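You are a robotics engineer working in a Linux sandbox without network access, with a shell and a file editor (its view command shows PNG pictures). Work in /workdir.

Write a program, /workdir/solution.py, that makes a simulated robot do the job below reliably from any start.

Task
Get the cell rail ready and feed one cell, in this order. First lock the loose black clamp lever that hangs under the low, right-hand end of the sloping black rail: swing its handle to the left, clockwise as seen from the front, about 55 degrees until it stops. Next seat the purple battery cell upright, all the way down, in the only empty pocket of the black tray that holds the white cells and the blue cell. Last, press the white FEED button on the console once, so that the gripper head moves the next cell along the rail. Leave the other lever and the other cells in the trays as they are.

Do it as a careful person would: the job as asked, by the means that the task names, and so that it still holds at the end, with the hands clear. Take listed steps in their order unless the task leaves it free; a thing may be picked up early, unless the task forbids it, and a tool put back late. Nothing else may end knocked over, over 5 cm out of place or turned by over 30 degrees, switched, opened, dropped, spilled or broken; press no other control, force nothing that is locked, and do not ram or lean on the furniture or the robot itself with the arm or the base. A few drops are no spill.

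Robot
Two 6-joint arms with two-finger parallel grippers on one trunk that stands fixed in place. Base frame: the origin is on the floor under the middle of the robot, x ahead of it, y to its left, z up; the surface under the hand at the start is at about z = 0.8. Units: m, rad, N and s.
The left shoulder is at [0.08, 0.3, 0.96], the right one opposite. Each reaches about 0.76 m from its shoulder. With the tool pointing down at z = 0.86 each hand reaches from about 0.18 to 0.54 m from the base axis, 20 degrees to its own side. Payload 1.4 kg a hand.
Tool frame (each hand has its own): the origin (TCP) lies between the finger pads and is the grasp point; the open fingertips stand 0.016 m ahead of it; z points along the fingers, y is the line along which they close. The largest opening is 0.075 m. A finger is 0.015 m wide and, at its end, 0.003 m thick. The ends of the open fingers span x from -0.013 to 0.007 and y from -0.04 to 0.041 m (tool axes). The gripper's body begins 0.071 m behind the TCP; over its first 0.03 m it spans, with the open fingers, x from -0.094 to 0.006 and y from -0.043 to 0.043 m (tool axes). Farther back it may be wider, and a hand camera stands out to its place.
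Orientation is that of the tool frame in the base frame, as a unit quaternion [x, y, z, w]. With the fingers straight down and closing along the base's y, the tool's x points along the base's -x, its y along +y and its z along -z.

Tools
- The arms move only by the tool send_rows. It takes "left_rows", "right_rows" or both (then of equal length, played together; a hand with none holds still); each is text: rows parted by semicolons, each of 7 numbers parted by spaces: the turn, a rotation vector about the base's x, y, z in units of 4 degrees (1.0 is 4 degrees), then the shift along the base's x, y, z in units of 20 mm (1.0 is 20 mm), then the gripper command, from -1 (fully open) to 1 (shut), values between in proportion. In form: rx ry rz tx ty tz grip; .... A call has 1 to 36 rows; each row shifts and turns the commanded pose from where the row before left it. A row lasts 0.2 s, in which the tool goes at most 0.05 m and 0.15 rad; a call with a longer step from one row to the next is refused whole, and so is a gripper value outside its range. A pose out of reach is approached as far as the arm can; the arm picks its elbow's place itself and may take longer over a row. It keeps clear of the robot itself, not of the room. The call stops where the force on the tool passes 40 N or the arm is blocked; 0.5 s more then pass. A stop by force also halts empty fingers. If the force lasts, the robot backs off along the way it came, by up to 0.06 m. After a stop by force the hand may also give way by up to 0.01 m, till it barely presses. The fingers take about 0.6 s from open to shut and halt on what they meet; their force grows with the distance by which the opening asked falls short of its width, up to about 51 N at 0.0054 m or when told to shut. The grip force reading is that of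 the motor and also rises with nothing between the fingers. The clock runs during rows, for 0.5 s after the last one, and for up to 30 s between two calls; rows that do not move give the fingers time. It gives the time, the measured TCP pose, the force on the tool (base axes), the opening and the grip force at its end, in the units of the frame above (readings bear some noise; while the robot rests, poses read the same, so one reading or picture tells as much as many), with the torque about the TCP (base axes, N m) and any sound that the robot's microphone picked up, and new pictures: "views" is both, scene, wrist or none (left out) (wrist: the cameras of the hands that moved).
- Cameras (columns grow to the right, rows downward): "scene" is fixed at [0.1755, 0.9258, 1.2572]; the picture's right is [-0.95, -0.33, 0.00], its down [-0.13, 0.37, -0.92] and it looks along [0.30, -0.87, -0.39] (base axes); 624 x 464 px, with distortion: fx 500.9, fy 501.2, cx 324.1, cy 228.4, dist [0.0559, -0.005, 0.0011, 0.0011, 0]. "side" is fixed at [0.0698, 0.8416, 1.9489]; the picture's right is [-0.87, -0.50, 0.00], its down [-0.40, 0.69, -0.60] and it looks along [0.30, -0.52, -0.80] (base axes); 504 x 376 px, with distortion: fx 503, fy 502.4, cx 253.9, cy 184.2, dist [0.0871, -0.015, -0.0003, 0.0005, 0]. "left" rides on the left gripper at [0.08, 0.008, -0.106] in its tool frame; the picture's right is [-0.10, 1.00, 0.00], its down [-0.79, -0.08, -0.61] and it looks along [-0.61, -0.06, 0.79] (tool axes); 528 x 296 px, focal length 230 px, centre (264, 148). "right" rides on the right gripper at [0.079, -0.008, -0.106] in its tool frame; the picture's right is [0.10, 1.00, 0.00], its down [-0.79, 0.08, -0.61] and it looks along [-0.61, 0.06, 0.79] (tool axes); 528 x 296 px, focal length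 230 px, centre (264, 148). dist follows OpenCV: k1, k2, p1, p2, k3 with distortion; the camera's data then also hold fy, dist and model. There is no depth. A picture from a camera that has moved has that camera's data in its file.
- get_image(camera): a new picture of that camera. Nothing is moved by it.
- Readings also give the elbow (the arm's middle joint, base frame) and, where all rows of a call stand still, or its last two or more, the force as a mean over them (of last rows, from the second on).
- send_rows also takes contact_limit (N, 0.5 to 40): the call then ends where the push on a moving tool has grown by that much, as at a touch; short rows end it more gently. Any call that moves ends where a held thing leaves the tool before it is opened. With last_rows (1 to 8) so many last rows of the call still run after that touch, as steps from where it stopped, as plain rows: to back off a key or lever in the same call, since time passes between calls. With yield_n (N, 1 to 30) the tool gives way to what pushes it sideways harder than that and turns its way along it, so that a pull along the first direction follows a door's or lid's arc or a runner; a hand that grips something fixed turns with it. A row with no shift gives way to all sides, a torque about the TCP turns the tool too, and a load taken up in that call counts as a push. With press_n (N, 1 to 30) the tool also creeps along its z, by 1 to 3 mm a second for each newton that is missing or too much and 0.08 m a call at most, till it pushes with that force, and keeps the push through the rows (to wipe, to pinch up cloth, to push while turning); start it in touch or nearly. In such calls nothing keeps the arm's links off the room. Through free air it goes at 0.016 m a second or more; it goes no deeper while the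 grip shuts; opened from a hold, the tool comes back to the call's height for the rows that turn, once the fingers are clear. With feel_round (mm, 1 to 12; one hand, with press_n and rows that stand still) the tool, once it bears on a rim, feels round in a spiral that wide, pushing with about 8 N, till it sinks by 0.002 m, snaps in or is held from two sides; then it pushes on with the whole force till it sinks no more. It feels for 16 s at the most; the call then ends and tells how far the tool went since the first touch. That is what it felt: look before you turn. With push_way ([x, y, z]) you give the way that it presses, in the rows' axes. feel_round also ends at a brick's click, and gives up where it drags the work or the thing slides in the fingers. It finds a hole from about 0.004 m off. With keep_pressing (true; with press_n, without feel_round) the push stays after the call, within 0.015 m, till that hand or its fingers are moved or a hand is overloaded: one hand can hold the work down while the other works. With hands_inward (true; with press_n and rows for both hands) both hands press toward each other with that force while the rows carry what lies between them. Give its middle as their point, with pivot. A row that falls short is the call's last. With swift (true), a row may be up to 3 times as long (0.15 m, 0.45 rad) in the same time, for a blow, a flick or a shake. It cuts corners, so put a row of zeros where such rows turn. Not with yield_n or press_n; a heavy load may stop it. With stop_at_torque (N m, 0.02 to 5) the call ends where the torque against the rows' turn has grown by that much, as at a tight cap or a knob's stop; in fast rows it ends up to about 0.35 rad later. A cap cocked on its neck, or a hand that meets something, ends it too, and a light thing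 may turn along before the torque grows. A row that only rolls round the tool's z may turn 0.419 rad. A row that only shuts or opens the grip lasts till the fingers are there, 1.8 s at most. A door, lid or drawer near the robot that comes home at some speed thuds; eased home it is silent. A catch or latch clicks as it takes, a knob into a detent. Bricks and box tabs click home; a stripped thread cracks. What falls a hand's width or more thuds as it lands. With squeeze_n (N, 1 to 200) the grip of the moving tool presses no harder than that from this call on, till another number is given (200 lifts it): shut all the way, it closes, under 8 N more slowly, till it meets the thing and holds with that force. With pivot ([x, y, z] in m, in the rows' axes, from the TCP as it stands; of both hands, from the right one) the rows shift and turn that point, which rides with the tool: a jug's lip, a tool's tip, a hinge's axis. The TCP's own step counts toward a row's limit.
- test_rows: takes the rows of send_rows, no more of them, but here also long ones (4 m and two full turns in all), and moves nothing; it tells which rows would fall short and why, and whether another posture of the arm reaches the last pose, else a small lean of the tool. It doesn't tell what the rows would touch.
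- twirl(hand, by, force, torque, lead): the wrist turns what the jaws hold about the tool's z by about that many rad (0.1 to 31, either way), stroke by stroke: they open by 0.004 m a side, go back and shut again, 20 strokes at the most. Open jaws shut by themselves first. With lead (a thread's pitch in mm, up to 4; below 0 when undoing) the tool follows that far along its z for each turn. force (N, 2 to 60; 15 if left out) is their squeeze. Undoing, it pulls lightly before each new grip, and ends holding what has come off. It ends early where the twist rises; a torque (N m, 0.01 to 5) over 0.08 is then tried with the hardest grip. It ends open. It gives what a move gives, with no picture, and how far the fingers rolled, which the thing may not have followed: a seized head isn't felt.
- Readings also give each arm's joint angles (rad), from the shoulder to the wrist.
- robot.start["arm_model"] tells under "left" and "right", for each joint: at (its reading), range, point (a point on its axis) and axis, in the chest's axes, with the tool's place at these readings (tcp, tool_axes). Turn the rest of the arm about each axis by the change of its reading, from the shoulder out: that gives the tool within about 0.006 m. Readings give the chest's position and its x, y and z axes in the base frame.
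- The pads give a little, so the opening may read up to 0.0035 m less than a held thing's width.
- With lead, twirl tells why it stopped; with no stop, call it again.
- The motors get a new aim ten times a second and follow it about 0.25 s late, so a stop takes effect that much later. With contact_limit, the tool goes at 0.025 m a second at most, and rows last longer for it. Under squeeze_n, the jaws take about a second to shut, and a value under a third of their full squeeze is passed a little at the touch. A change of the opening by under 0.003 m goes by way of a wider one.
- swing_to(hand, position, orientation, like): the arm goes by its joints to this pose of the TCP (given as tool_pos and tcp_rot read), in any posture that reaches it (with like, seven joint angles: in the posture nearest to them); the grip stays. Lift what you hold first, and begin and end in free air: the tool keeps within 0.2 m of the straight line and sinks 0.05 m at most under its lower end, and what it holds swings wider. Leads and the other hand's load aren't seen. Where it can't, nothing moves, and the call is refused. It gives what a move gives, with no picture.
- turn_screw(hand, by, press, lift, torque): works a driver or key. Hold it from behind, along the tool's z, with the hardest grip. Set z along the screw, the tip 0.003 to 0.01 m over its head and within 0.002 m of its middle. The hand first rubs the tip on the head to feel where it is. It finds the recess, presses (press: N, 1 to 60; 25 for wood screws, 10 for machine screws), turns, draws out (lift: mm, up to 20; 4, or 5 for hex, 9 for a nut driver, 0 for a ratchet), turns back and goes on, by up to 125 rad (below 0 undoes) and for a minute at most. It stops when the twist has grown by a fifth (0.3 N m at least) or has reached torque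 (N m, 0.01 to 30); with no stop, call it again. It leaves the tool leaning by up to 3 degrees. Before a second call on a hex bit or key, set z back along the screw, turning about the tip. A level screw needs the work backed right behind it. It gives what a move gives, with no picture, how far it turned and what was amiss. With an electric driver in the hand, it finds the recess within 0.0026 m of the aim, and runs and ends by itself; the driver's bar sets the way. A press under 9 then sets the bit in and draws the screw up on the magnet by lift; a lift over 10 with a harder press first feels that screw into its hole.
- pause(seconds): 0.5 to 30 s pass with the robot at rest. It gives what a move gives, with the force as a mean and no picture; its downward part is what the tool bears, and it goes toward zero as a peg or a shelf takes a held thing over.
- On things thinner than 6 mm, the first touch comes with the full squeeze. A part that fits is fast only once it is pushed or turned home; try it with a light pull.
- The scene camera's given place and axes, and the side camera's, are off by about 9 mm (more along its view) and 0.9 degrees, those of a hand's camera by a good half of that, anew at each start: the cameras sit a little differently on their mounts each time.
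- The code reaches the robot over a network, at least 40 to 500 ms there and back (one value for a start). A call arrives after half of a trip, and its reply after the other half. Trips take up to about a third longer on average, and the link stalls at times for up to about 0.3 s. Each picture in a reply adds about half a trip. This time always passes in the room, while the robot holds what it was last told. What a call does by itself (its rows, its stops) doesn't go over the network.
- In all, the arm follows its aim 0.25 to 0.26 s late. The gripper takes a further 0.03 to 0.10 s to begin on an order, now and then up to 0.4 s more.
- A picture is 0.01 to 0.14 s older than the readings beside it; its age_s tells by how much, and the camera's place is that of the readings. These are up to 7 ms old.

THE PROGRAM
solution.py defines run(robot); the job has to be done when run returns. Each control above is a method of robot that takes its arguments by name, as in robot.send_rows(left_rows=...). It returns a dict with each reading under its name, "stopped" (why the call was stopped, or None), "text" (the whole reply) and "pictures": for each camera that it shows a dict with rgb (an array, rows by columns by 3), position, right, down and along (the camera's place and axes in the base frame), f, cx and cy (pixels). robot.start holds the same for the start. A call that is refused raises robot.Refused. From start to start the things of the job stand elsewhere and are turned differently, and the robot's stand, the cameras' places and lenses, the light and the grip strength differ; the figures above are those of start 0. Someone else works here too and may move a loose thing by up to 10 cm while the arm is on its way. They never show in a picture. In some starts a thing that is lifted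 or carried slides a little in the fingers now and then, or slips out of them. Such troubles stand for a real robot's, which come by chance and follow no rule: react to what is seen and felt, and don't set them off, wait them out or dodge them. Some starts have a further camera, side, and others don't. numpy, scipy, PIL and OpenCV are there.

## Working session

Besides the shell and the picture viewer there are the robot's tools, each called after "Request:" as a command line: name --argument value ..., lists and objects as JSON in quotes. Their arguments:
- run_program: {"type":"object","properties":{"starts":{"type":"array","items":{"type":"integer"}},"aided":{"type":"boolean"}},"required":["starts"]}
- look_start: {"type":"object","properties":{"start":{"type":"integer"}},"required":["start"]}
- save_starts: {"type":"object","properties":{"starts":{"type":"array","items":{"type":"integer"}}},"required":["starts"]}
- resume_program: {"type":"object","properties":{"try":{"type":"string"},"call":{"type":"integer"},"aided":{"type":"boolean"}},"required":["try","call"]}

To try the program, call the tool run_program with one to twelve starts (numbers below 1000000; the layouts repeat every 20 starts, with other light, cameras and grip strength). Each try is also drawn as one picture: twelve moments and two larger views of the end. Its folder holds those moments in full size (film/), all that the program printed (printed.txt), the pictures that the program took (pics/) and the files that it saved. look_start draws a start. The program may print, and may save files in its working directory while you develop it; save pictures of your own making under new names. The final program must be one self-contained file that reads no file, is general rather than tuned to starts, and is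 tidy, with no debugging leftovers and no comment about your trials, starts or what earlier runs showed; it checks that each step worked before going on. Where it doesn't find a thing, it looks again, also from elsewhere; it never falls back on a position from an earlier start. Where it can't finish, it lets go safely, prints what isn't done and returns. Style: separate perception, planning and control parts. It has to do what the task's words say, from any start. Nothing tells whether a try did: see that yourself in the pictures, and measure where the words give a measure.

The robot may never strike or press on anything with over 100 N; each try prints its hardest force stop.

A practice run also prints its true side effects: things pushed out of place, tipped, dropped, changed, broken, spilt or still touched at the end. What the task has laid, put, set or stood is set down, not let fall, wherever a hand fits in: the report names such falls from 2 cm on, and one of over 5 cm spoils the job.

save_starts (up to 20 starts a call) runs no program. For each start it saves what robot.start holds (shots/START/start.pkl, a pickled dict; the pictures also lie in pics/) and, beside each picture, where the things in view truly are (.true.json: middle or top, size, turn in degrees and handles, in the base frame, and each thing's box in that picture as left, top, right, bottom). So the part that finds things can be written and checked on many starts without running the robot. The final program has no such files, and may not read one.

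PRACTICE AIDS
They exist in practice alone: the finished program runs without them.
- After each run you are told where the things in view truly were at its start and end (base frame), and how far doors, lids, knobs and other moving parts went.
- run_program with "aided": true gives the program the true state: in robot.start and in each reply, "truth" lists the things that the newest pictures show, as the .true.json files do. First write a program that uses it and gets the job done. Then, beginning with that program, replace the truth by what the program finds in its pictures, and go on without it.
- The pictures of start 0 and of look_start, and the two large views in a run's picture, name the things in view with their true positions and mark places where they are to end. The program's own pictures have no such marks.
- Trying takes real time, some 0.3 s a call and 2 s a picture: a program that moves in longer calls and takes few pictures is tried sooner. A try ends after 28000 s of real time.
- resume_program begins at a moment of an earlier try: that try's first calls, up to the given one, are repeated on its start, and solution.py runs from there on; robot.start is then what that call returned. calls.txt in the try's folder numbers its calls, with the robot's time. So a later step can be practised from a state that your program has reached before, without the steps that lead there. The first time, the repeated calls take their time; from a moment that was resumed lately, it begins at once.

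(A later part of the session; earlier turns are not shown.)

Request:
run_program --starts '[43,44,51,53,54,56,58,59]'

```text
start 43: the program ran to its end; ended at 101 s after 42 calls; force stops 0; side effects: none; picture: runs/017_start43/film.png
truly, at the start (base frame, m): right black clamp lever middle [0.801, -0.383, 0.982], turned to 55.0 degrees (shut 0.0, open 55.0); purple returned cell middle [0.294, -0.104, 0.835], turned -63.0 degrees; black infeed tray pocket eight top [0.499, -0.097, 0.803], turned -90.0 degrees; white feed button middle [0.517, -0.179, 0.857], slid to -0.0 (shut 0.0, open 0.003); green cycle button middle [0.517, -0.299, 0.857], slid to -0.0 (shut 0.0, open 0.003); black reset button middle [0.517, -0.339, 0.857], slid to -0.0 (shut 0.0, open 0.003); yellow label button middle [0.517, -0.259, 0.857], slid to -0.0 (shut 0.0, open 0.003); tester contact pin middle [0.522, 0.338, 0.854], slid to -0.0 (shut 0.0, open 0.004); red tester probe middle [0.522, 0.23, 0.856], slid to 0.0 (shut 0.0, open 0.013); blue push button middle [0.517, -0.219, 0.857], slid to -0.0 (shut 0.0, open 0.003); red emergency stop middle [0.517, -0.392, 0.877], slid to 0.0 (shut 0.0, open 0.006); orange charge button middle [0.52, 0.452, 0.845], slid to -0.0 (shut 0.0, open 0.003); red main switch middle [0.571, -0.392, 0.862], turned to 90.0 degrees (shut 0.0, open 90.0); new cell middle [0.461, -0.097, 0.838], turned -61.0 degrees; green test button middle [0.603, 0.222, 0.845], slid to -0.0 (shut 0.0, open 0.003); green finished tray middle [0.497, 0.11, 0.813], turned -90.0 degrees
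truly, at the end (base frame, m): right black clamp lever middle [0.801, -0.366, 0.979], turned to -0.0 degrees (shut 0.0, open 55.0); purple returned cell middle [0.498, -0.098, 0.838], turned -78.0 degrees; black infeed tray pocket eight top [0.499, -0.097, 0.803], turned -90.0 degrees; white feed button middle [0.517, -0.179, 0.857], slid to -0.0 (shut 0.0, open 0.003); tester contact pin middle [0.522, 0.338, 0.854], slid to -0.0 (shut 0.0, open 0.004); red tester probe middle [0.522, 0.23, 0.856], slid to 0.0 (shut 0.0, open 0.013); orange charge button middle [0.52, 0.452, 0.845], slid to -0.0 (shut 0.0, open 0.003); green test button middle [0.603, 0.222, 0.845], slid to -0.0 (shut 0.0, open 0.003); green finished tray middle [0.497, 0.11, 0.813], turned -90.0 degrees; labelled cell middle [0.554, 0.129, 0.838], turned -27.0 degrees; green cycle button middle [0.517, -0.299, 0.857], slid to -0.0 (shut 0.0, open 0.003); labelled cell middle [0.516, 0.091, 0.838], turned -161.0 degrees; black reset button middle [0.517, -0.339, 0.857], slid to -0.0 (shut 0.0, open 0.003); yellow label button middle [0.517, -0.259, 0.857], slid to -0.0 (shut 0.0, open 0.003); red emergency stop middle [0.517, -0.392, 0.877], slid to 0.0 (shut 0.0, open 0.006); red charger probe middle [0.518, 0.521, 0.856], slid to 0.0 (shut 0.0, open 0.013)
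truly, parts that move: right black clamp lever turns from 0 (shut) to 55 (open) degrees: 55 at the start, -0 to 55 on the way, -0 at the end; white feed button slides from 0 (shut) to 3 (open) mm: -0 at the start, -0 to 3 on the way, -0 at the end; green cycle button slides from 0 (shut) to 3 (open) mm: -0 at the start, -0 to -0 on the way, -0 at the end; black reset button slides from 0 (shut) to 3 (open) mm: -0 at the start, -0 to -0 on the way, -0 at the end; yellow label button slides from 0 (shut) to 3 (open) mm: -0 at the start, -0 to -0 on the way, -0 at the end; tester contact pin slides from 0 (shut) to 4 (open) mm: -0 at the start, -0 to -0 on the way, -0 at the end; red tester probe slides from 0 (shut) to 13 (open) mm: 0 at the start, 0 to 0 on the way, 0 at the end; blue push button slides from 0 (shut) to 3 (open) mm: -0 at the start, -0 to -0 on the way, -0 at the end
Done: lock the clamp lever.
Done: seat the purple cell.
Done: press FEED.

start 44: the program ran to its end; ended at 165 s after 61 calls; force stops 0; side effects: none; picture: runs/017_start44/film.png
truly, at the start (base frame, m): right black clamp lever middle [0.801, -0.283, 0.982], turned to 55.0 degrees (shut 0.0, open 55.0); purple returned cell middle [0.27, -0.057, 0.835], turned 29.0 degrees; black infeed tray pocket eight top [0.484, 0.003, 0.803], turned -90.0 degrees; white feed button middle [0.517, -0.079, 0.857], slid to -0.0 (shut 0.0, open 0.003); red emergency stop middle [0.517, -0.292, 0.877], slid to 0.0 (shut 0.0, open 0.006); red tester probe middle [0.522, 0.33, 0.856], slid to 0.0 (shut 0.0, open 0.013); black reset button middle [0.517, -0.239, 0.857], slid to -0.0 (shut 0.0, open 0.003); green finished tray middle [0.482, 0.21, 0.813], turned -90.0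 degrees; green cycle button middle [0.517, -0.199, 0.857], slid to -0.0 (shut 0.0, open 0.003); labelled cell middle [0.501, 0.191, 0.838], turned -161.0 degrees; labelled cell middle [0.539, 0.229, 0.838], turned -27.0 degrees; red main switch middle [0.571, -0.292, 0.862], turned to 90.0 degrees (shut 0.0, open 90.0); labelled cell middle [0.539, 0.191, 0.838], turned -136.0 degrees; yellow label button middle [0.517, -0.159, 0.857], slid to -0.0 (shut 0.0, open 0.003); new cell middle [0.446, 0.117, 0.838], turned -110.0 degrees; green test button middle [0.603, 0.322, 0.845], slid to -0.0 (shut 0.0, open 0.003)
truly, at the end (base frame, m): right black clamp lever middle [0.801, -0.266, 0.979], turned to -0.0 degrees (shut 0.0, open 55.0); purple returned cell middle [0.485, 0.002, 0.838], turned 15.0 degrees; black infeed tray pocket eight top [0.484, 0.003, 0.803], turned -90.0 degrees; white feed button middle [0.517, -0.079, 0.857], slid to -0.0 (shut 0.0, open 0.003); red tester probe middle [0.522, 0.33, 0.856], slid to 0.0 (shut 0.0, open 0.013); green finished tray middle [0.482, 0.21, 0.813], turned -90.0 degrees; labelled cell middle [0.501, 0.191, 0.838], turned -161.0 degrees; labelled cell middle [0.539, 0.229, 0.838], turned -27.0 degrees; labelled cell middle [0.539, 0.191, 0.838], turned -136.0 degrees; new cell middle [0.446, 0.117, 0.838], turned -110.0 degrees; green test button middle [0.603, 0.322, 0.845], slid to -0.0 (shut 0.0, open 0.003); red emergency stop middle [0.517, -0.292, 0.877], slid to 0.0 (shut 0.0, open 0.006); new cell middle [0.484, 0.117, 0.838], turned 129.0 degrees; black reset button middle [0.517, -0.239, 0.857], slid to -0.0 (shut 0.0, open 0.003); new cell middle [0.446, 0.079, 0.838], turned 94.0 degrees; green cycle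 button middle [0.517, -0.199, 0.857], slid to -0.0 (shut 0.0, open 0.003)
truly, parts that move: right black clamp lever turns from 0 (shut) to 55 (open) degrees: 55 at the start, -0 to 55 on the way, -0 at the end; white feed button slides from 0 (shut) to 3 (open) mm: -0 at the start, -0 to 3 on the way, -0 at the end; red emergency stop slides from 0 (shut) to 6 (open) mm: 0 at the start, 0 to 0 on the way, 0 at the end; red tester probe slides from 0 (shut) to 13 (open) mm: 0 at the start, 0 to 0 on the way, 0 at the end; black reset button slides from 0 (shut) to 3 (open) mm: -0 at the start, -0 to -0 on the way, -0 at the end; green cycle button slides from 0 (shut) to 3 (open) mm: -0 at the start, -0 to -0 on the way, -0 at the end; red main switch turns from 0 (shut) to 90 (open) degrees: 90 at the start, 90 to 90 on the way, 90 at the end; yellow label button slides from 0 (shut) to 3 (open) mm: -0 at the start, -0 to -0 on the way, -0 at the end
Done: lock the clamp lever.
Done: seat the purple cell.
Done: press FEED.

start 51: the program ran to its end; ended at 118 s after 42 calls; force stops 0; side effects: none; picture: runs/017_start51/film.png
truly, at the start (base frame, m): right black clamp lever middle [0.801, -0.283, 0.982], turned to 55.0 degrees (shut 0.0, open 55.0); purple returned cell middle [0.308, -0.067, 0.835], turned -111.0 degrees; black infeed tray pocket eight top [0.49, 0.003, 0.803], turned -90.0 degrees; white feed button middle [0.517, -0.079, 0.857], slid to -0.0 (shut 0.0, open 0.003); red emergency stop middle [0.517, -0.292, 0.877], slid to 0.0 (shut 0.0, open 0.006); red tester probe middle [0.522, 0.33, 0.856], slid to 0.0 (shut 0.0, open 0.013); black reset button middle [0.517, -0.239, 0.857], slid to -0.0 (shut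 0.0, open 0.003); green finished tray middle [0.488, 0.21, 0.813], turned -90.0 degrees; green cycle button middle [0.517, -0.199, 0.857], slid to -0.0 (shut 0.0, open 0.003); labelled cell middle [0.507, 0.191, 0.838], turned -161.0 degrees; labelled cell middle [0.545, 0.229, 0.838], turned -27.0 degrees; red main switch middle [0.571, -0.292, 0.862], turned to 90.0 degrees (shut 0.0, open 90.0); yellow label button middle [0.517, -0.159, 0.857], slid to -0.0 (shut 0.0, open 0.003); labelled cell middle [0.545, 0.191, 0.838], turned -136.0 degrees; new cell middle [0.452, 0.117, 0.838], turned -110.0 degrees; green test button middle [0.603, 0.322, 0.845], slid to -0.0 (shut 0.0, open 0.003)
truly, at the end (base frame, m): right black clamp lever middle [0.801, -0.266, 0.979], turned to -0.0 degrees (shut 0.0, open 55.0); purple returned cell middle [0.489, 0.002, 0.838], turned -119.0 degrees; black infeed tray pocket eight top [0.49, 0.003, 0.803], turned -90.0 degrees; white feed button middle [0.517, -0.079, 0.857], slid to -0.0 (shut 0.0, open 0.003); red tester probe middle [0.522, 0.33, 0.856], slid to 0.0 (shut 0.0, open 0.013); green finished tray middle [0.488, 0.21, 0.813], turned -90.0 degrees; labelled cell middle [0.507, 0.191, 0.838], turned -161.0 degrees; labelled cell middle [0.545, 0.229, 0.838], turned -27.0 degrees; labelled cell middle [0.545, 0.191, 0.838], turned -136.0 degrees; new cell middle [0.452, 0.117, 0.838], turned -110.0 degrees; new cell middle [0.49, 0.117, 0.838], turned 129.0 degrees; green test button middle [0.603, 0.322, 0.845], slid to -0.0 (shut 0.0, open 0.003); red emergency stop middle [0.517, -0.292, 0.877], slid to 0.0 (shut 0.0, open 0.006); new cell middle [0.452, 0.079, 0.838], turned 94.0 degrees; new cell middle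 [0.49, 0.079, 0.838], turned 46.0 degrees; black reset button middle [0.517, -0.239, 0.857], slid to -0.0 (shut 0.0, open 0.003)
truly, parts that move: right black clamp lever turns from 0 (shut) to 55 (open) degrees: 55 at the start, -0 to 55 on the way, -0 at the end; white feed button slides from 0 (shut) to 3 (open) mm: -0 at the start, -0 to 3 on the way, -0 at the end; red emergency stop slides from 0 (shut) to 6 (open) mm: 0 at the start, 0 to 0 on the way, 0 at the end; red tester probe slides from 0 (shut) to 13 (open) mm: 0 at the start, 0 to 0 on the way, 0 at the end; black reset button slides from 0 (shut) to 3 (open) mm: -0 at the start, -0 to -0 on the way, -0 at the end; green cycle button slides from 0 (shut) to 3 (open) mm: -0 at the start, -0 to -0 on the way, -0 at the end; red main switch turns from 0 (shut) to 90 (open) degrees: 90 at the start, 90 to 90 on the way, 90 at the end; yellow label button slides from 0 (shut) to 3 (open) mm: -0 at the start, -0 to -0 on the way, -0 at the end
Done: lock the clamp lever.
Done: seat the purple cell.
Done: press FEED.

start 53: the program ran to its end; ended at 117 s after 46 calls; force stops 0; side effects: none; picture: runs/017_start53/film.png
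truly, at the start (base frame, m): right black clamp lever middle [0.801, -0.283, 0.982], turned to 55.0 degrees (shut 0.0, open 55.0); purple returned cell middle [0.417, -0.066, 0.835], turned -25.0 degrees; black infeed tray pocket eight top [0.629, 0.003, 0.803], turned -90.0 degrees; white feed button middle [0.517, -0.079, 0.857], slid to -0.0 (shut 0.0, open 0.003); red emergency stop middle [0.517, -0.292, 0.877], slid to 0.0 (shut 0.0, open 0.006); red tester probe middle [0.522, 0.33, 0.856], slid to 0.0 (shut 0.0, open 0.013); black reset button middle [0.517, -0.239, 0.857], slid to -0.0 (shut 0.0, open 0.003); green cycle button middle [0.517, -0.199, 0.857], slid to -0.0 (shut 0.0, open 0.003); red main switch middle [0.571, -0.292, 0.862], turned to 90.0 degrees (shut 0.0, open 90.0); yellow label button middle [0.517, -0.159, 0.857], slid to -0.0 (shut 0.0, open 0.003); green test button middle [0.603, 0.322, 0.845], slid to -0.0 (shut 0.0, open 0.003); blue push button middle [0.517, -0.119, 0.857], slid to -0.0 (shut 0.0, open 0.003); green finished tray middle [0.627, 0.21, 0.813], turned -90.0 degrees; cleaning brush middle [0.52, -0.52, 0.817], turned -96.0 degrees; new cell middle [0.591, 0.117, 0.838], turned -110.0 degrees; labelled cell middle [0.646, 0.191, 0.838], turned -161.0 degrees
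truly, at the end (base frame, m): right black clamp lever middle [0.801, -0.266, 0.979], turned to -0.0 degrees (shut 0.0, open 55.0); purple returned cell middle [0.63, 0.004, 0.838], turned -55.0 degrees; black infeed tray pocket eight top [0.629, 0.003, 0.803], turned -90.0 degrees; white feed button middle [0.517, -0.079, 0.857], slid to -0.0 (shut 0.0, open 0.003); red tester probe middle [0.522, 0.33, 0.856], slid to 0.0 (shut 0.0, open 0.013); green test button middle [0.603, 0.322, 0.845], slid to -0.0 (shut 0.0, open 0.003); red emergency stop middle [0.517, -0.292, 0.877], slid to 0.0 (shut 0.0, open 0.006); black reset button middle [0.517, -0.239, 0.857], slid to -0.0 (shut 0.0, open 0.003); green finished tray middle [0.627, 0.21, 0.813], turned -90.0 degrees; green cycle button middle [0.517, -0.199, 0.857], slid to -0.0 (shut 0.0, open 0.003); new cell middle [0.591, 0.117, 0.838], turned -110.0 degrees; labelled cell middle [0.646, 0.191, 0.838], turned -161.0 degrees; yellow label button middle [0.517, -0.159, 0.857], slid to -0.0 (shut 0.0, open 0.003); red main switch middle [0.571, -0.292, 0.862], turned to 90.0 degrees (shut 0.0, open 90.0); orange charge button middle [0.52, 0.552, 0.845], slid to -0.0 (shut 0.0, open 0.003); new cell middle [0.591, 0.079, 0.838], turned 94.0 degrees
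truly, parts that move: right black clamp lever turns from 0 (shut) to 55 (open) degrees: 55 at the start, -0 to 55 on the way, -0 at the end; white feed button slides from 0 (shut) to 3 (open) mm: -0 at the start, -0 to 3 on the way, -0 at the end; red emergency stop slides from 0 (shut) to 6 (open) mm: 0 at the start, 0 to 0 on the way, 0 at the end; red tester probe slides from 0 (shut) to 13 (open) mm: 0 at the start, 0 to 0 on the way, 0 at the end; black reset button slides from 0 (shut) to 3 (open) mm: -0 at the start, -0 to -0 on the way, -0 at the end; green cycle button slides from 0 (shut) to 3 (open) mm: -0 at the start, -0 to -0 on the way, -0 at the end; red main switch turns from 0 (shut) to 90 (open) degrees: 90 at the start, 90 to 90 on the way, 90 at the end; yellow label button slides from 0 (shut) to 3 (open) mm: -0 at the start, -0 to -0 on the way, -0 at the end
Done: lock the clamp lever.
Done: seat the purple cell.
Done: press FEED.

start 54: the program ran to its end; ended at 133 s after 45 calls; force stops 0; side effects: none; picture: runs/017_start54/film.png
truly, at the start (base frame, m): right black clamp lever middle [0.801, -0.283, 0.982], turned to 55.0 degrees (shut 0.0, open 55.0); purple returned cell middle [0.413, -0.127, 0.835], turned 23.0 degrees; black infeed tray pocket eight top [0.593, 0.003, 0.803], turned -90.0 degrees; white feed button middle [0.517, -0.079, 0.857], slid to -0.0 (shut 0.0, open 0.003); red emergency stop middle [0.517, -0.292, 0.877], slid to 0.0 (shut 0.0, open 0.006); red tester probe middle [0.522, 0.33, 0.856], slid to 0.0 (shut 0.0, open 0.013); black reset button middle [0.517, -0.239, 0.857], slid to -0.0 (shut 0.0, open 0.003); green cycle button middle [0.517, -0.199, 0.857], slid to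 -0.0 (shut 0.0, open 0.003); red main switch middle [0.571, -0.292, 0.862], turned to 90.0 degrees (shut 0.0, open 90.0); yellow label button middle [0.517, -0.159, 0.857], slid to -0.0 (shut 0.0, open 0.003); green test button middle [0.603, 0.322, 0.845], slid to -0.0 (shut 0.0, open 0.003); blue push button middle [0.517, -0.119, 0.857], slid to -0.0 (shut 0.0, open 0.003); green finished tray middle [0.591, 0.21, 0.813], turned -90.0 degrees; labelled cell middle [0.61, 0.191, 0.838], turned -161.0 degrees; new cell middle [0.555, 0.117, 0.838], turned -110.0 degrees; cleaning brush middle [0.52, -0.52, 0.817], turned -96.0 degrees
truly, at the end (base frame, m): right black clamp lever middle [0.801, -0.266, 0.979], turned to -0.0 degrees (shut 0.0, open 55.0); purple returned cell middle [0.594, 0.004, 0.838], turned 27.0 degrees; black infeed tray pocket eight top [0.593, 0.003, 0.803], turned -90.0 degrees; white feed button middle [0.517, -0.079, 0.857], slid to -0.0 (shut 0.0, open 0.003); red tester probe middle [0.522, 0.33, 0.856], slid to 0.0 (shut 0.0, open 0.013); green test button middle [0.603, 0.322, 0.845], slid to -0.0 (shut 0.0, open 0.003); red emergency stop middle [0.517, -0.292, 0.877], slid to 0.0 (shut 0.0, open 0.006); green finished tray middle [0.591, 0.21, 0.813], turned -90.0 degrees; black reset button middle [0.517, -0.239, 0.857], slid to -0.0 (shut 0.0, open 0.003); labelled cell middle [0.61, 0.191, 0.838], turned -161.0 degrees; new cell middle [0.555, 0.117, 0.838], turned -110.0 degrees; green cycle button middle [0.517, -0.199, 0.857], slid to -0.0 (shut 0.0, open 0.003); labelled cell middle [0.648, 0.229, 0.838], turned -27.0 degrees; yellow label button middle [0.517, -0.159, 0.857], slid to -0.0 (shut 0.0, open 0.003); new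 cell middle [0.593, 0.117, 0.838], turned 129.0 degrees; red main switch middle [0.571, -0.292, 0.862], turned to 90.0 degrees (shut 0.0, open 90.0)
truly, parts that move: right black clamp lever turns from 0 (shut) to 55 (open) degrees: 55 at the start, -0 to 55 on the way, -0 at the end; white feed button slides from 0 (shut) to 3 (open) mm: -0 at the start, -0 to 3 on the way, -0 at the end; red emergency stop slides from 0 (shut) to 6 (open) mm: 0 at the start, 0 to 0 on the way, 0 at the end; red tester probe slides from 0 (shut) to 13 (open) mm: 0 at the start, 0 to 0 on the way, 0 at the end; black reset button slides from 0 (shut) to 3 (open) mm: -0 at the start, -0 to -0 on the way, -0 at the end; green cycle button slides from 0 (shut) to 3 (open) mm: -0 at the start, -0 to -0 on the way, -0 at the end; red main switch turns from 0 (shut) to 90 (open) degrees: 90 at the start, 90 to 90 on the way, 90 at the end; yellow label button slides from 0 (shut) to 3 (open) mm: -0 at the start, -0 to -0 on the way, -0 at the end
Done: lock the clamp lever.
Done: seat the purple cell.
Done: press FEED.

start 56: the program ran to its end; ended at 113 s after 44 calls; force stops 0; side effects: none; picture: runs/017_start56/film.png
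truly, at the start (base frame, m): right black clamp lever middle [0.801, -0.383, 0.982], turned to 55.0 degrees (shut 0.0, open 55.0); purple returned cell middle [0.353, -0.154, 0.835], turned -172.0 degrees; black infeed tray pocket eight top [0.618, -0.097, 0.803], turned -90.0 degrees; white feed button middle [0.517, -0.179, 0.857], slid to -0.0 (shut 0.0, open 0.003); green cycle button middle [0.517, -0.299, 0.857], slid to -0.0 (shut 0.0, open 0.003); black reset button middle [0.517, -0.339, 0.857], slid to -0.0 (shut 0.0, open 0.003); yellow label button middle [0.517, -0.259, 0.857], slid to -0.0 (shut 0.0, open 0.003); tester contact pin middle [0.522, 0.338, 0.854], slid to -0.0 (shut 0.0, open 0.004); red tester probe middle [0.522, 0.23, 0.856], slid to 0.0 (shut 0.0, open 0.013); red emergency stop middle [0.517, -0.392, 0.877], slid to 0.0 (shut 0.0, open 0.006); blue push button middle [0.517, -0.219, 0.857], slid to -0.0 (shut 0.0, open 0.003); orange charge button middle [0.52, 0.452, 0.845], slid to -0.0 (shut 0.0, open 0.003); red main switch middle [0.571, -0.392, 0.862], turned to 90.0 degrees (shut 0.0, open 90.0); green test button middle [0.603, 0.222, 0.845], slid to -0.0 (shut 0.0, open 0.003); red charger probe middle [0.518, 0.521, 0.856], slid to 0.0 (shut 0.0, open 0.013); new cell middle [0.58, -0.097, 0.838], turned -61.0 degrees
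truly, at the end (base frame, m): right black clamp lever middle [0.801, -0.366, 0.979], turned to -0.0 degrees (shut 0.0, open 55.0); purple returned cell middle [0.619, -0.097, 0.838], turned -178.0 degrees; black infeed tray pocket eight top [0.618, -0.097, 0.803], turned -90.0 degrees; white feed button middle [0.517, -0.179, 0.857], slid to -0.0 (shut 0.0, open 0.003); tester contact pin middle [0.522, 0.338, 0.854], slid to -0.0 (shut 0.0, open 0.004); red tester probe middle [0.522, 0.23, 0.856], slid to 0.0 (shut 0.0, open 0.013); orange charge button middle [0.52, 0.452, 0.845], slid to -0.0 (shut 0.0, open 0.003); green test button middle [0.603, 0.222, 0.845], slid to -0.0 (shut 0.0, open 0.003); green cycle button middle [0.517, -0.299, 0.857], slid to -0.0 (shut 0.0, open 0.003); yellow label button middle [0.517, -0.259, 0.857], slid to -0.0 (shut 0.0, open 0.003); black reset button middle [0.517, -0.339, 0.857], slid to -0.0 (shut 0.0, open 0.003); red charger probe middle [0.518, 0.521, 0.856], slid to 0.0 (shut 0.0, open 0.013); red emergency stop middle [0.517, -0.392, 0.877], slid to 0.0 (shut 0.0, open 0.006); blue push button middle [0.517, -0.219, 0.857], slid to -0.0 (shut 0.0, open 0.003); black charge dial middle [0.597, 0.472, 0.849], turned to 0.0 degrees (shut 0.0, open 90.0); amber charger hood middle [0.518, 0.573, 0.873], turned to -0.0 degrees (shut 0.0, open 80.0)
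truly, parts that move: right black clamp lever turns from 0 (shut) to 55 (open) degrees: 55 at the start, -0 to 55 on the way, -0 at the end; white feed button slides from 0 (shut) to 3 (open) mm: -0 at the start, -0 to 3 on the way, -0 at the end; green cycle button slides from 0 (shut) to 3 (open) mm: -0 at the start, -0 to -0 on the way, -0 at the end; black reset button slides from 0 (shut) to 3 (open) mm: -0 at the start, -0 to -0 on the way, -0 at the end; yellow label button slides from 0 (shut) to 3 (open) mm: -0 at the start, -0 to -0 on the way, -0 at the end; tester contact pin slides from 0 (shut) to 4 (open) mm: -0 at the start, -0 to -0 on the way, -0 at the end; red tester probe slides from 0 (shut) to 13 (open) mm: 0 at the start, 0 to 0 on the way, 0 at the end; red emergency stop slides from 0 (shut) to 6 (open) mm: 0 at the start, 0 to 0 on the way, 0 at the end
Done: lock the clamp lever.
Done: seat the purple cell.
Done: press FEED.

start 58: the program ran to its end; ended at 140 s after 53 calls; force stops 0; side effects: none; picture: runs/017_start58/film.png
truly, at the start (base frame, m): right black clamp lever middle [0.801, 0.217, 0.982], turned to 55.0 degrees (shut 0.0, open 55.0); purple returned cell middle [0.394, 0.281, 0.835], turned 92.0 degrees; white feed button middle [0.517, 0.421, 0.857], slid to -0.0 (shut 0.0, open 0.003); green cycle button middle [0.517, 0.301, 0.857], slid to -0.0 (shut 0.0, open 0.003); yellow label button middle [0.517, 0.341, 0.857], slid to -0.0 (shut 0.0, open 0.003); black reset button middle [0.517, 0.261, 0.857], slid to -0.0 (shut 0.0, open 0.003); blue push button middle [0.517, 0.381, 0.857], slid to -0.0 (shut 0.0, open 0.003); red emergency stop middle [0.517, 0.208, 0.877], slid to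 0.0 (shut 0.0, open 0.006); red air valve middle [0.544, -0.312, 0.935], turned to 90.0 degrees (shut 0.0, open 90.0); black pressure knob middle [0.544, -0.357, 0.942], turned to 250.0 degrees (shut 0.0, open 300.0); red main switch middle [0.571, 0.208, 0.862], turned to 90.0 degrees (shut 0.0, open 90.0); sponge middle [0.525, -0.15, 0.816]; top right drawer middle [0.401, -0.378, 0.647], slid to 0.0 (shut 0.0, open 0.38); new cell middle [0.562, 0.503, 0.838], turned -61.0 degrees; new cell middle [0.562, 0.541, 0.838], turned -99.0 degrees; cleaning brush middle [0.52, -0.02, 0.817], turned -96.0 degrees
truly, at the end (base frame, m): right black clamp lever middle [0.801, 0.234, 0.979], turned to -0.0 degrees (shut 0.0, open 55.0); purple returned cell middle [0.601, 0.504, 0.838], turned 128.0 degrees; black infeed tray pocket eight top [0.6, 0.503, 0.803], turned -90.0 degrees; white feed button middle [0.517, 0.421, 0.857], slid to -0.0 (shut 0.0, open 0.003); red air valve middle [0.544, -0.312, 0.935], turned to 90.0 degrees (shut 0.0, open 90.0); black pressure knob middle [0.544, -0.357, 0.942], turned to 250.0 degrees (shut 0.0, open 300.0); green cycle button middle [0.517, 0.301, 0.857], slid to -0.0 (shut 0.0, open 0.003); black reset button middle [0.517, 0.261, 0.857], slid to -0.0 (shut 0.0, open 0.003); yellow label button middle [0.517, 0.341, 0.857], slid to -0.0 (shut 0.0, open 0.003); red emergency stop middle [0.517, 0.208, 0.877], slid to 0.0 (shut 0.0, open 0.006); blue push button middle [0.517, 0.381, 0.857], slid to -0.0 (shut 0.0, open 0.003); red main switch middle [0.571, 0.208, 0.862], turned to 90.0 degrees (shut 0.0, open 90.0); sponge middle [0.525, -0.15, 0.816]; spray bottle trigger middle [0.56, -0.553, 1.025], turned to -0.0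 degrees (shut 0.0, open 20.0); new cell middle [0.562, 0.503, 0.838], turned -61.0 degrees; new cell middle [0.562, 0.541, 0.838], turned -99.0 degrees
truly, parts that move: right black clamp lever turns from 0 (shut) to 55 (open) degrees: 55 at the start, -0 to 55 on the way, -0 at the end; white feed button slides from 0 (shut) to 3 (open) mm: -0 at the start, -0 to 3 on the way, -0 at the end; green cycle button slides from 0 (shut) to 3 (open) mm: -0 at the start, -0 to -0 on the way, -0 at the end; yellow label button slides from 0 (shut) to 3 (open) mm: -0 at the start, -0 to -0 on the way, -0 at the end; black reset button slides from 0 (shut) to 3 (open) mm: -0 at the start, -0 to -0 on the way, -0 at the end; blue push button slides from 0 (shut) to 3 (open) mm: -0 at the start, -0 to -0 on the way, -0 at the end; red emergency stop slides from 0 (shut) to 6 (open) mm: 0 at the start, 0 to 0 on the way, 0 at the end; red air valve turns from 0 (shut) to 90 (open) degrees: 90 at the start, 90 to 90 on the way, 90 at the end
Done: lock the clamp lever.
Done: seat the purple cell.
Done: press FEED.

start 59: the program ran to its end; ended at 113 s after 44 calls; force stops 0; side effects: none; picture: runs/017_start59/film.png
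truly, at the start (base frame, m): right black clamp lever middle [0.801, -0.283, 0.982], turned to 55.0 degrees (shut 0.0, open 55.0); purple returned cell middle [0.292, -0.149, 0.835], turned -116.0 degrees; black infeed tray pocket eight top [0.483, 0.003, 0.803], turned -90.0 degrees; white feed button middle [0.517, -0.079, 0.857], slid to -0.0 (shut 0.0, open 0.003); red emergency stop middle [0.517, -0.292, 0.877], slid to 0.0 (shut 0.0, open 0.006); red tester probe middle [0.522, 0.33, 0.856], slid to 0.0 (shut 0.0, open 0.013); black reset button middle [0.517, -0.239, 0.857], slid to -0.0 (shut 0.0, open 0.003); green finished tray middle [0.481, 0.21, 0.813], turned -90.0 degrees; labelled cell middle [0.5, 0.191, 0.838], turned -161.0 degrees; green cycle button middle [0.517, -0.199, 0.857], slid to -0.0 (shut 0.0, open 0.003); labelled cell middle [0.538, 0.229, 0.838], turned -27.0 degrees; red main switch middle [0.571, -0.292, 0.862], turned to 90.0 degrees (shut 0.0, open 90.0); labelled cell middle [0.538, 0.191, 0.838], turned -136.0 degrees; yellow label button middle [0.517, -0.159, 0.857], slid to -0.0 (shut 0.0, open 0.003); new cell middle [0.445, 0.117, 0.838], turned -110.0 degrees; new cell middle [0.483, 0.117, 0.838], turned 129.0 degrees
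truly, at the end (base frame, m): right black clamp lever middle [0.801, -0.266, 0.979], turned to -0.0 degrees (shut 0.0, open 55.0); purple returned cell middle [0.483, 0.004, 0.838], turned -113.0 degrees; black infeed tray pocket eight top [0.483, 0.003, 0.803], turned -90.0 degrees; white feed button middle [0.517, -0.079, 0.857], slid to -0.0 (shut 0.0, open 0.003); red tester probe middle [0.522, 0.33, 0.856], slid to 0.0 (shut 0.0, open 0.013); green finished tray middle [0.481, 0.21, 0.813], turned -90.0 degrees; labelled cell middle [0.5, 0.191, 0.838], turned -161.0 degrees; labelled cell middle [0.538, 0.229, 0.838], turned -27.0 degrees; labelled cell middle [0.538, 0.191, 0.838], turned -136.0 degrees; new cell middle [0.445, 0.117, 0.838], turned -110.0 degrees; new cell middle [0.483, 0.117, 0.838], turned 129.0 degrees; green test button middle [0.603, 0.322, 0.845], slid to -0.0 (shut 0.0, open 0.003); new cell middle [0.445, 0.079, 0.838], turned 94.0 degrees; red emergency stop middle [0.517, -0.292, 0.877], slid to 0.0 (shut 0.0, open 0.006); new cell middle [0.483, 0.079, 0.838], turned 46.0 degrees; black reset button middle [0.517, -0.239, 0.857], slid to -0.0 (shut 0.0, open 0.003)
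truly, parts that move: right black clamp lever turns from 0 (shut) to 55 (open) degrees: 55 at the start, -0 to 55 on the way, -0 at the end; white feed button slides from 0 (shut) to 3 (open) mm: -0 at the start, -0 to 3 on the way, -0 at the end; red emergency stop slides from 0 (shut) to 6 (open) mm: 0 at the start, 0 to 0 on the way, 0 at the end; red tester probe slides from 0 (shut) to 13 (open) mm: 0 at the start, 0 to 0 on the way, 0 at the end; black reset button slides from 0 (shut) to 3 (open) mm: -0 at the start, -0 to -0 on the way, -0 at the end; green cycle button slides from 0 (shut) to 3 (open) mm: -0 at the start, -0 to -0 on the way, -0 at the end; red main switch turns from 0 (shut) to 90 (open) degrees: 90 at the start, 90 to 90 on the way, 90 at the end; yellow label button slides from 0 (shut) to 3 (open) mm: -0 at the start, -0 to -0 on the way, -0 at the end
Done: lock the clamp lever.
Done: seat the purple cell.
Done: press FEED.
```

```bash
cd /workdir; ls; wc -l src/*.py; cat build.sh; cat o.sh; ls -d 0* | tail -5
```

```text
build.sh
ed.py
exp
lst.py
lst2.py
mont.py
o.sh
pics
runs
shots
solution.py
src
start0
v
zoom.py
  151 src/a_geometry.py
  237 src/b_shapes.py
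  287 src/c_photo.py
  152 src/d_things.py
  206 src/e_planning.py
  120 src/f_control.py
  348 src/g_job.py
 1501 total
#!/bin/bash
# usage: build.sh out [extra...]
out=$1; shift
python3 - "$out" "$@" <<'P'
import sys,glob
parts=[open(f).read().strip('\n') for f in sorted(glob.glob('/workdir/src/*.py'))+sys.argv[2:]]
open(sys.argv[1],'w').write('\n\n\n'.join(parts)+'\n')
P
#!/bin/bash
# o.sh run from to
awk -v a=$2 -v b=$3 '/^[0-9]/{n=$1} n>=a && n<=b' runs/$1/out.txt | sed 's/lag \[[^]]*\]//; s/  */ /g; s/\[ /[/g' | cut -c1-${4:-170}ls: cannot access '0*': No such file or directory
```

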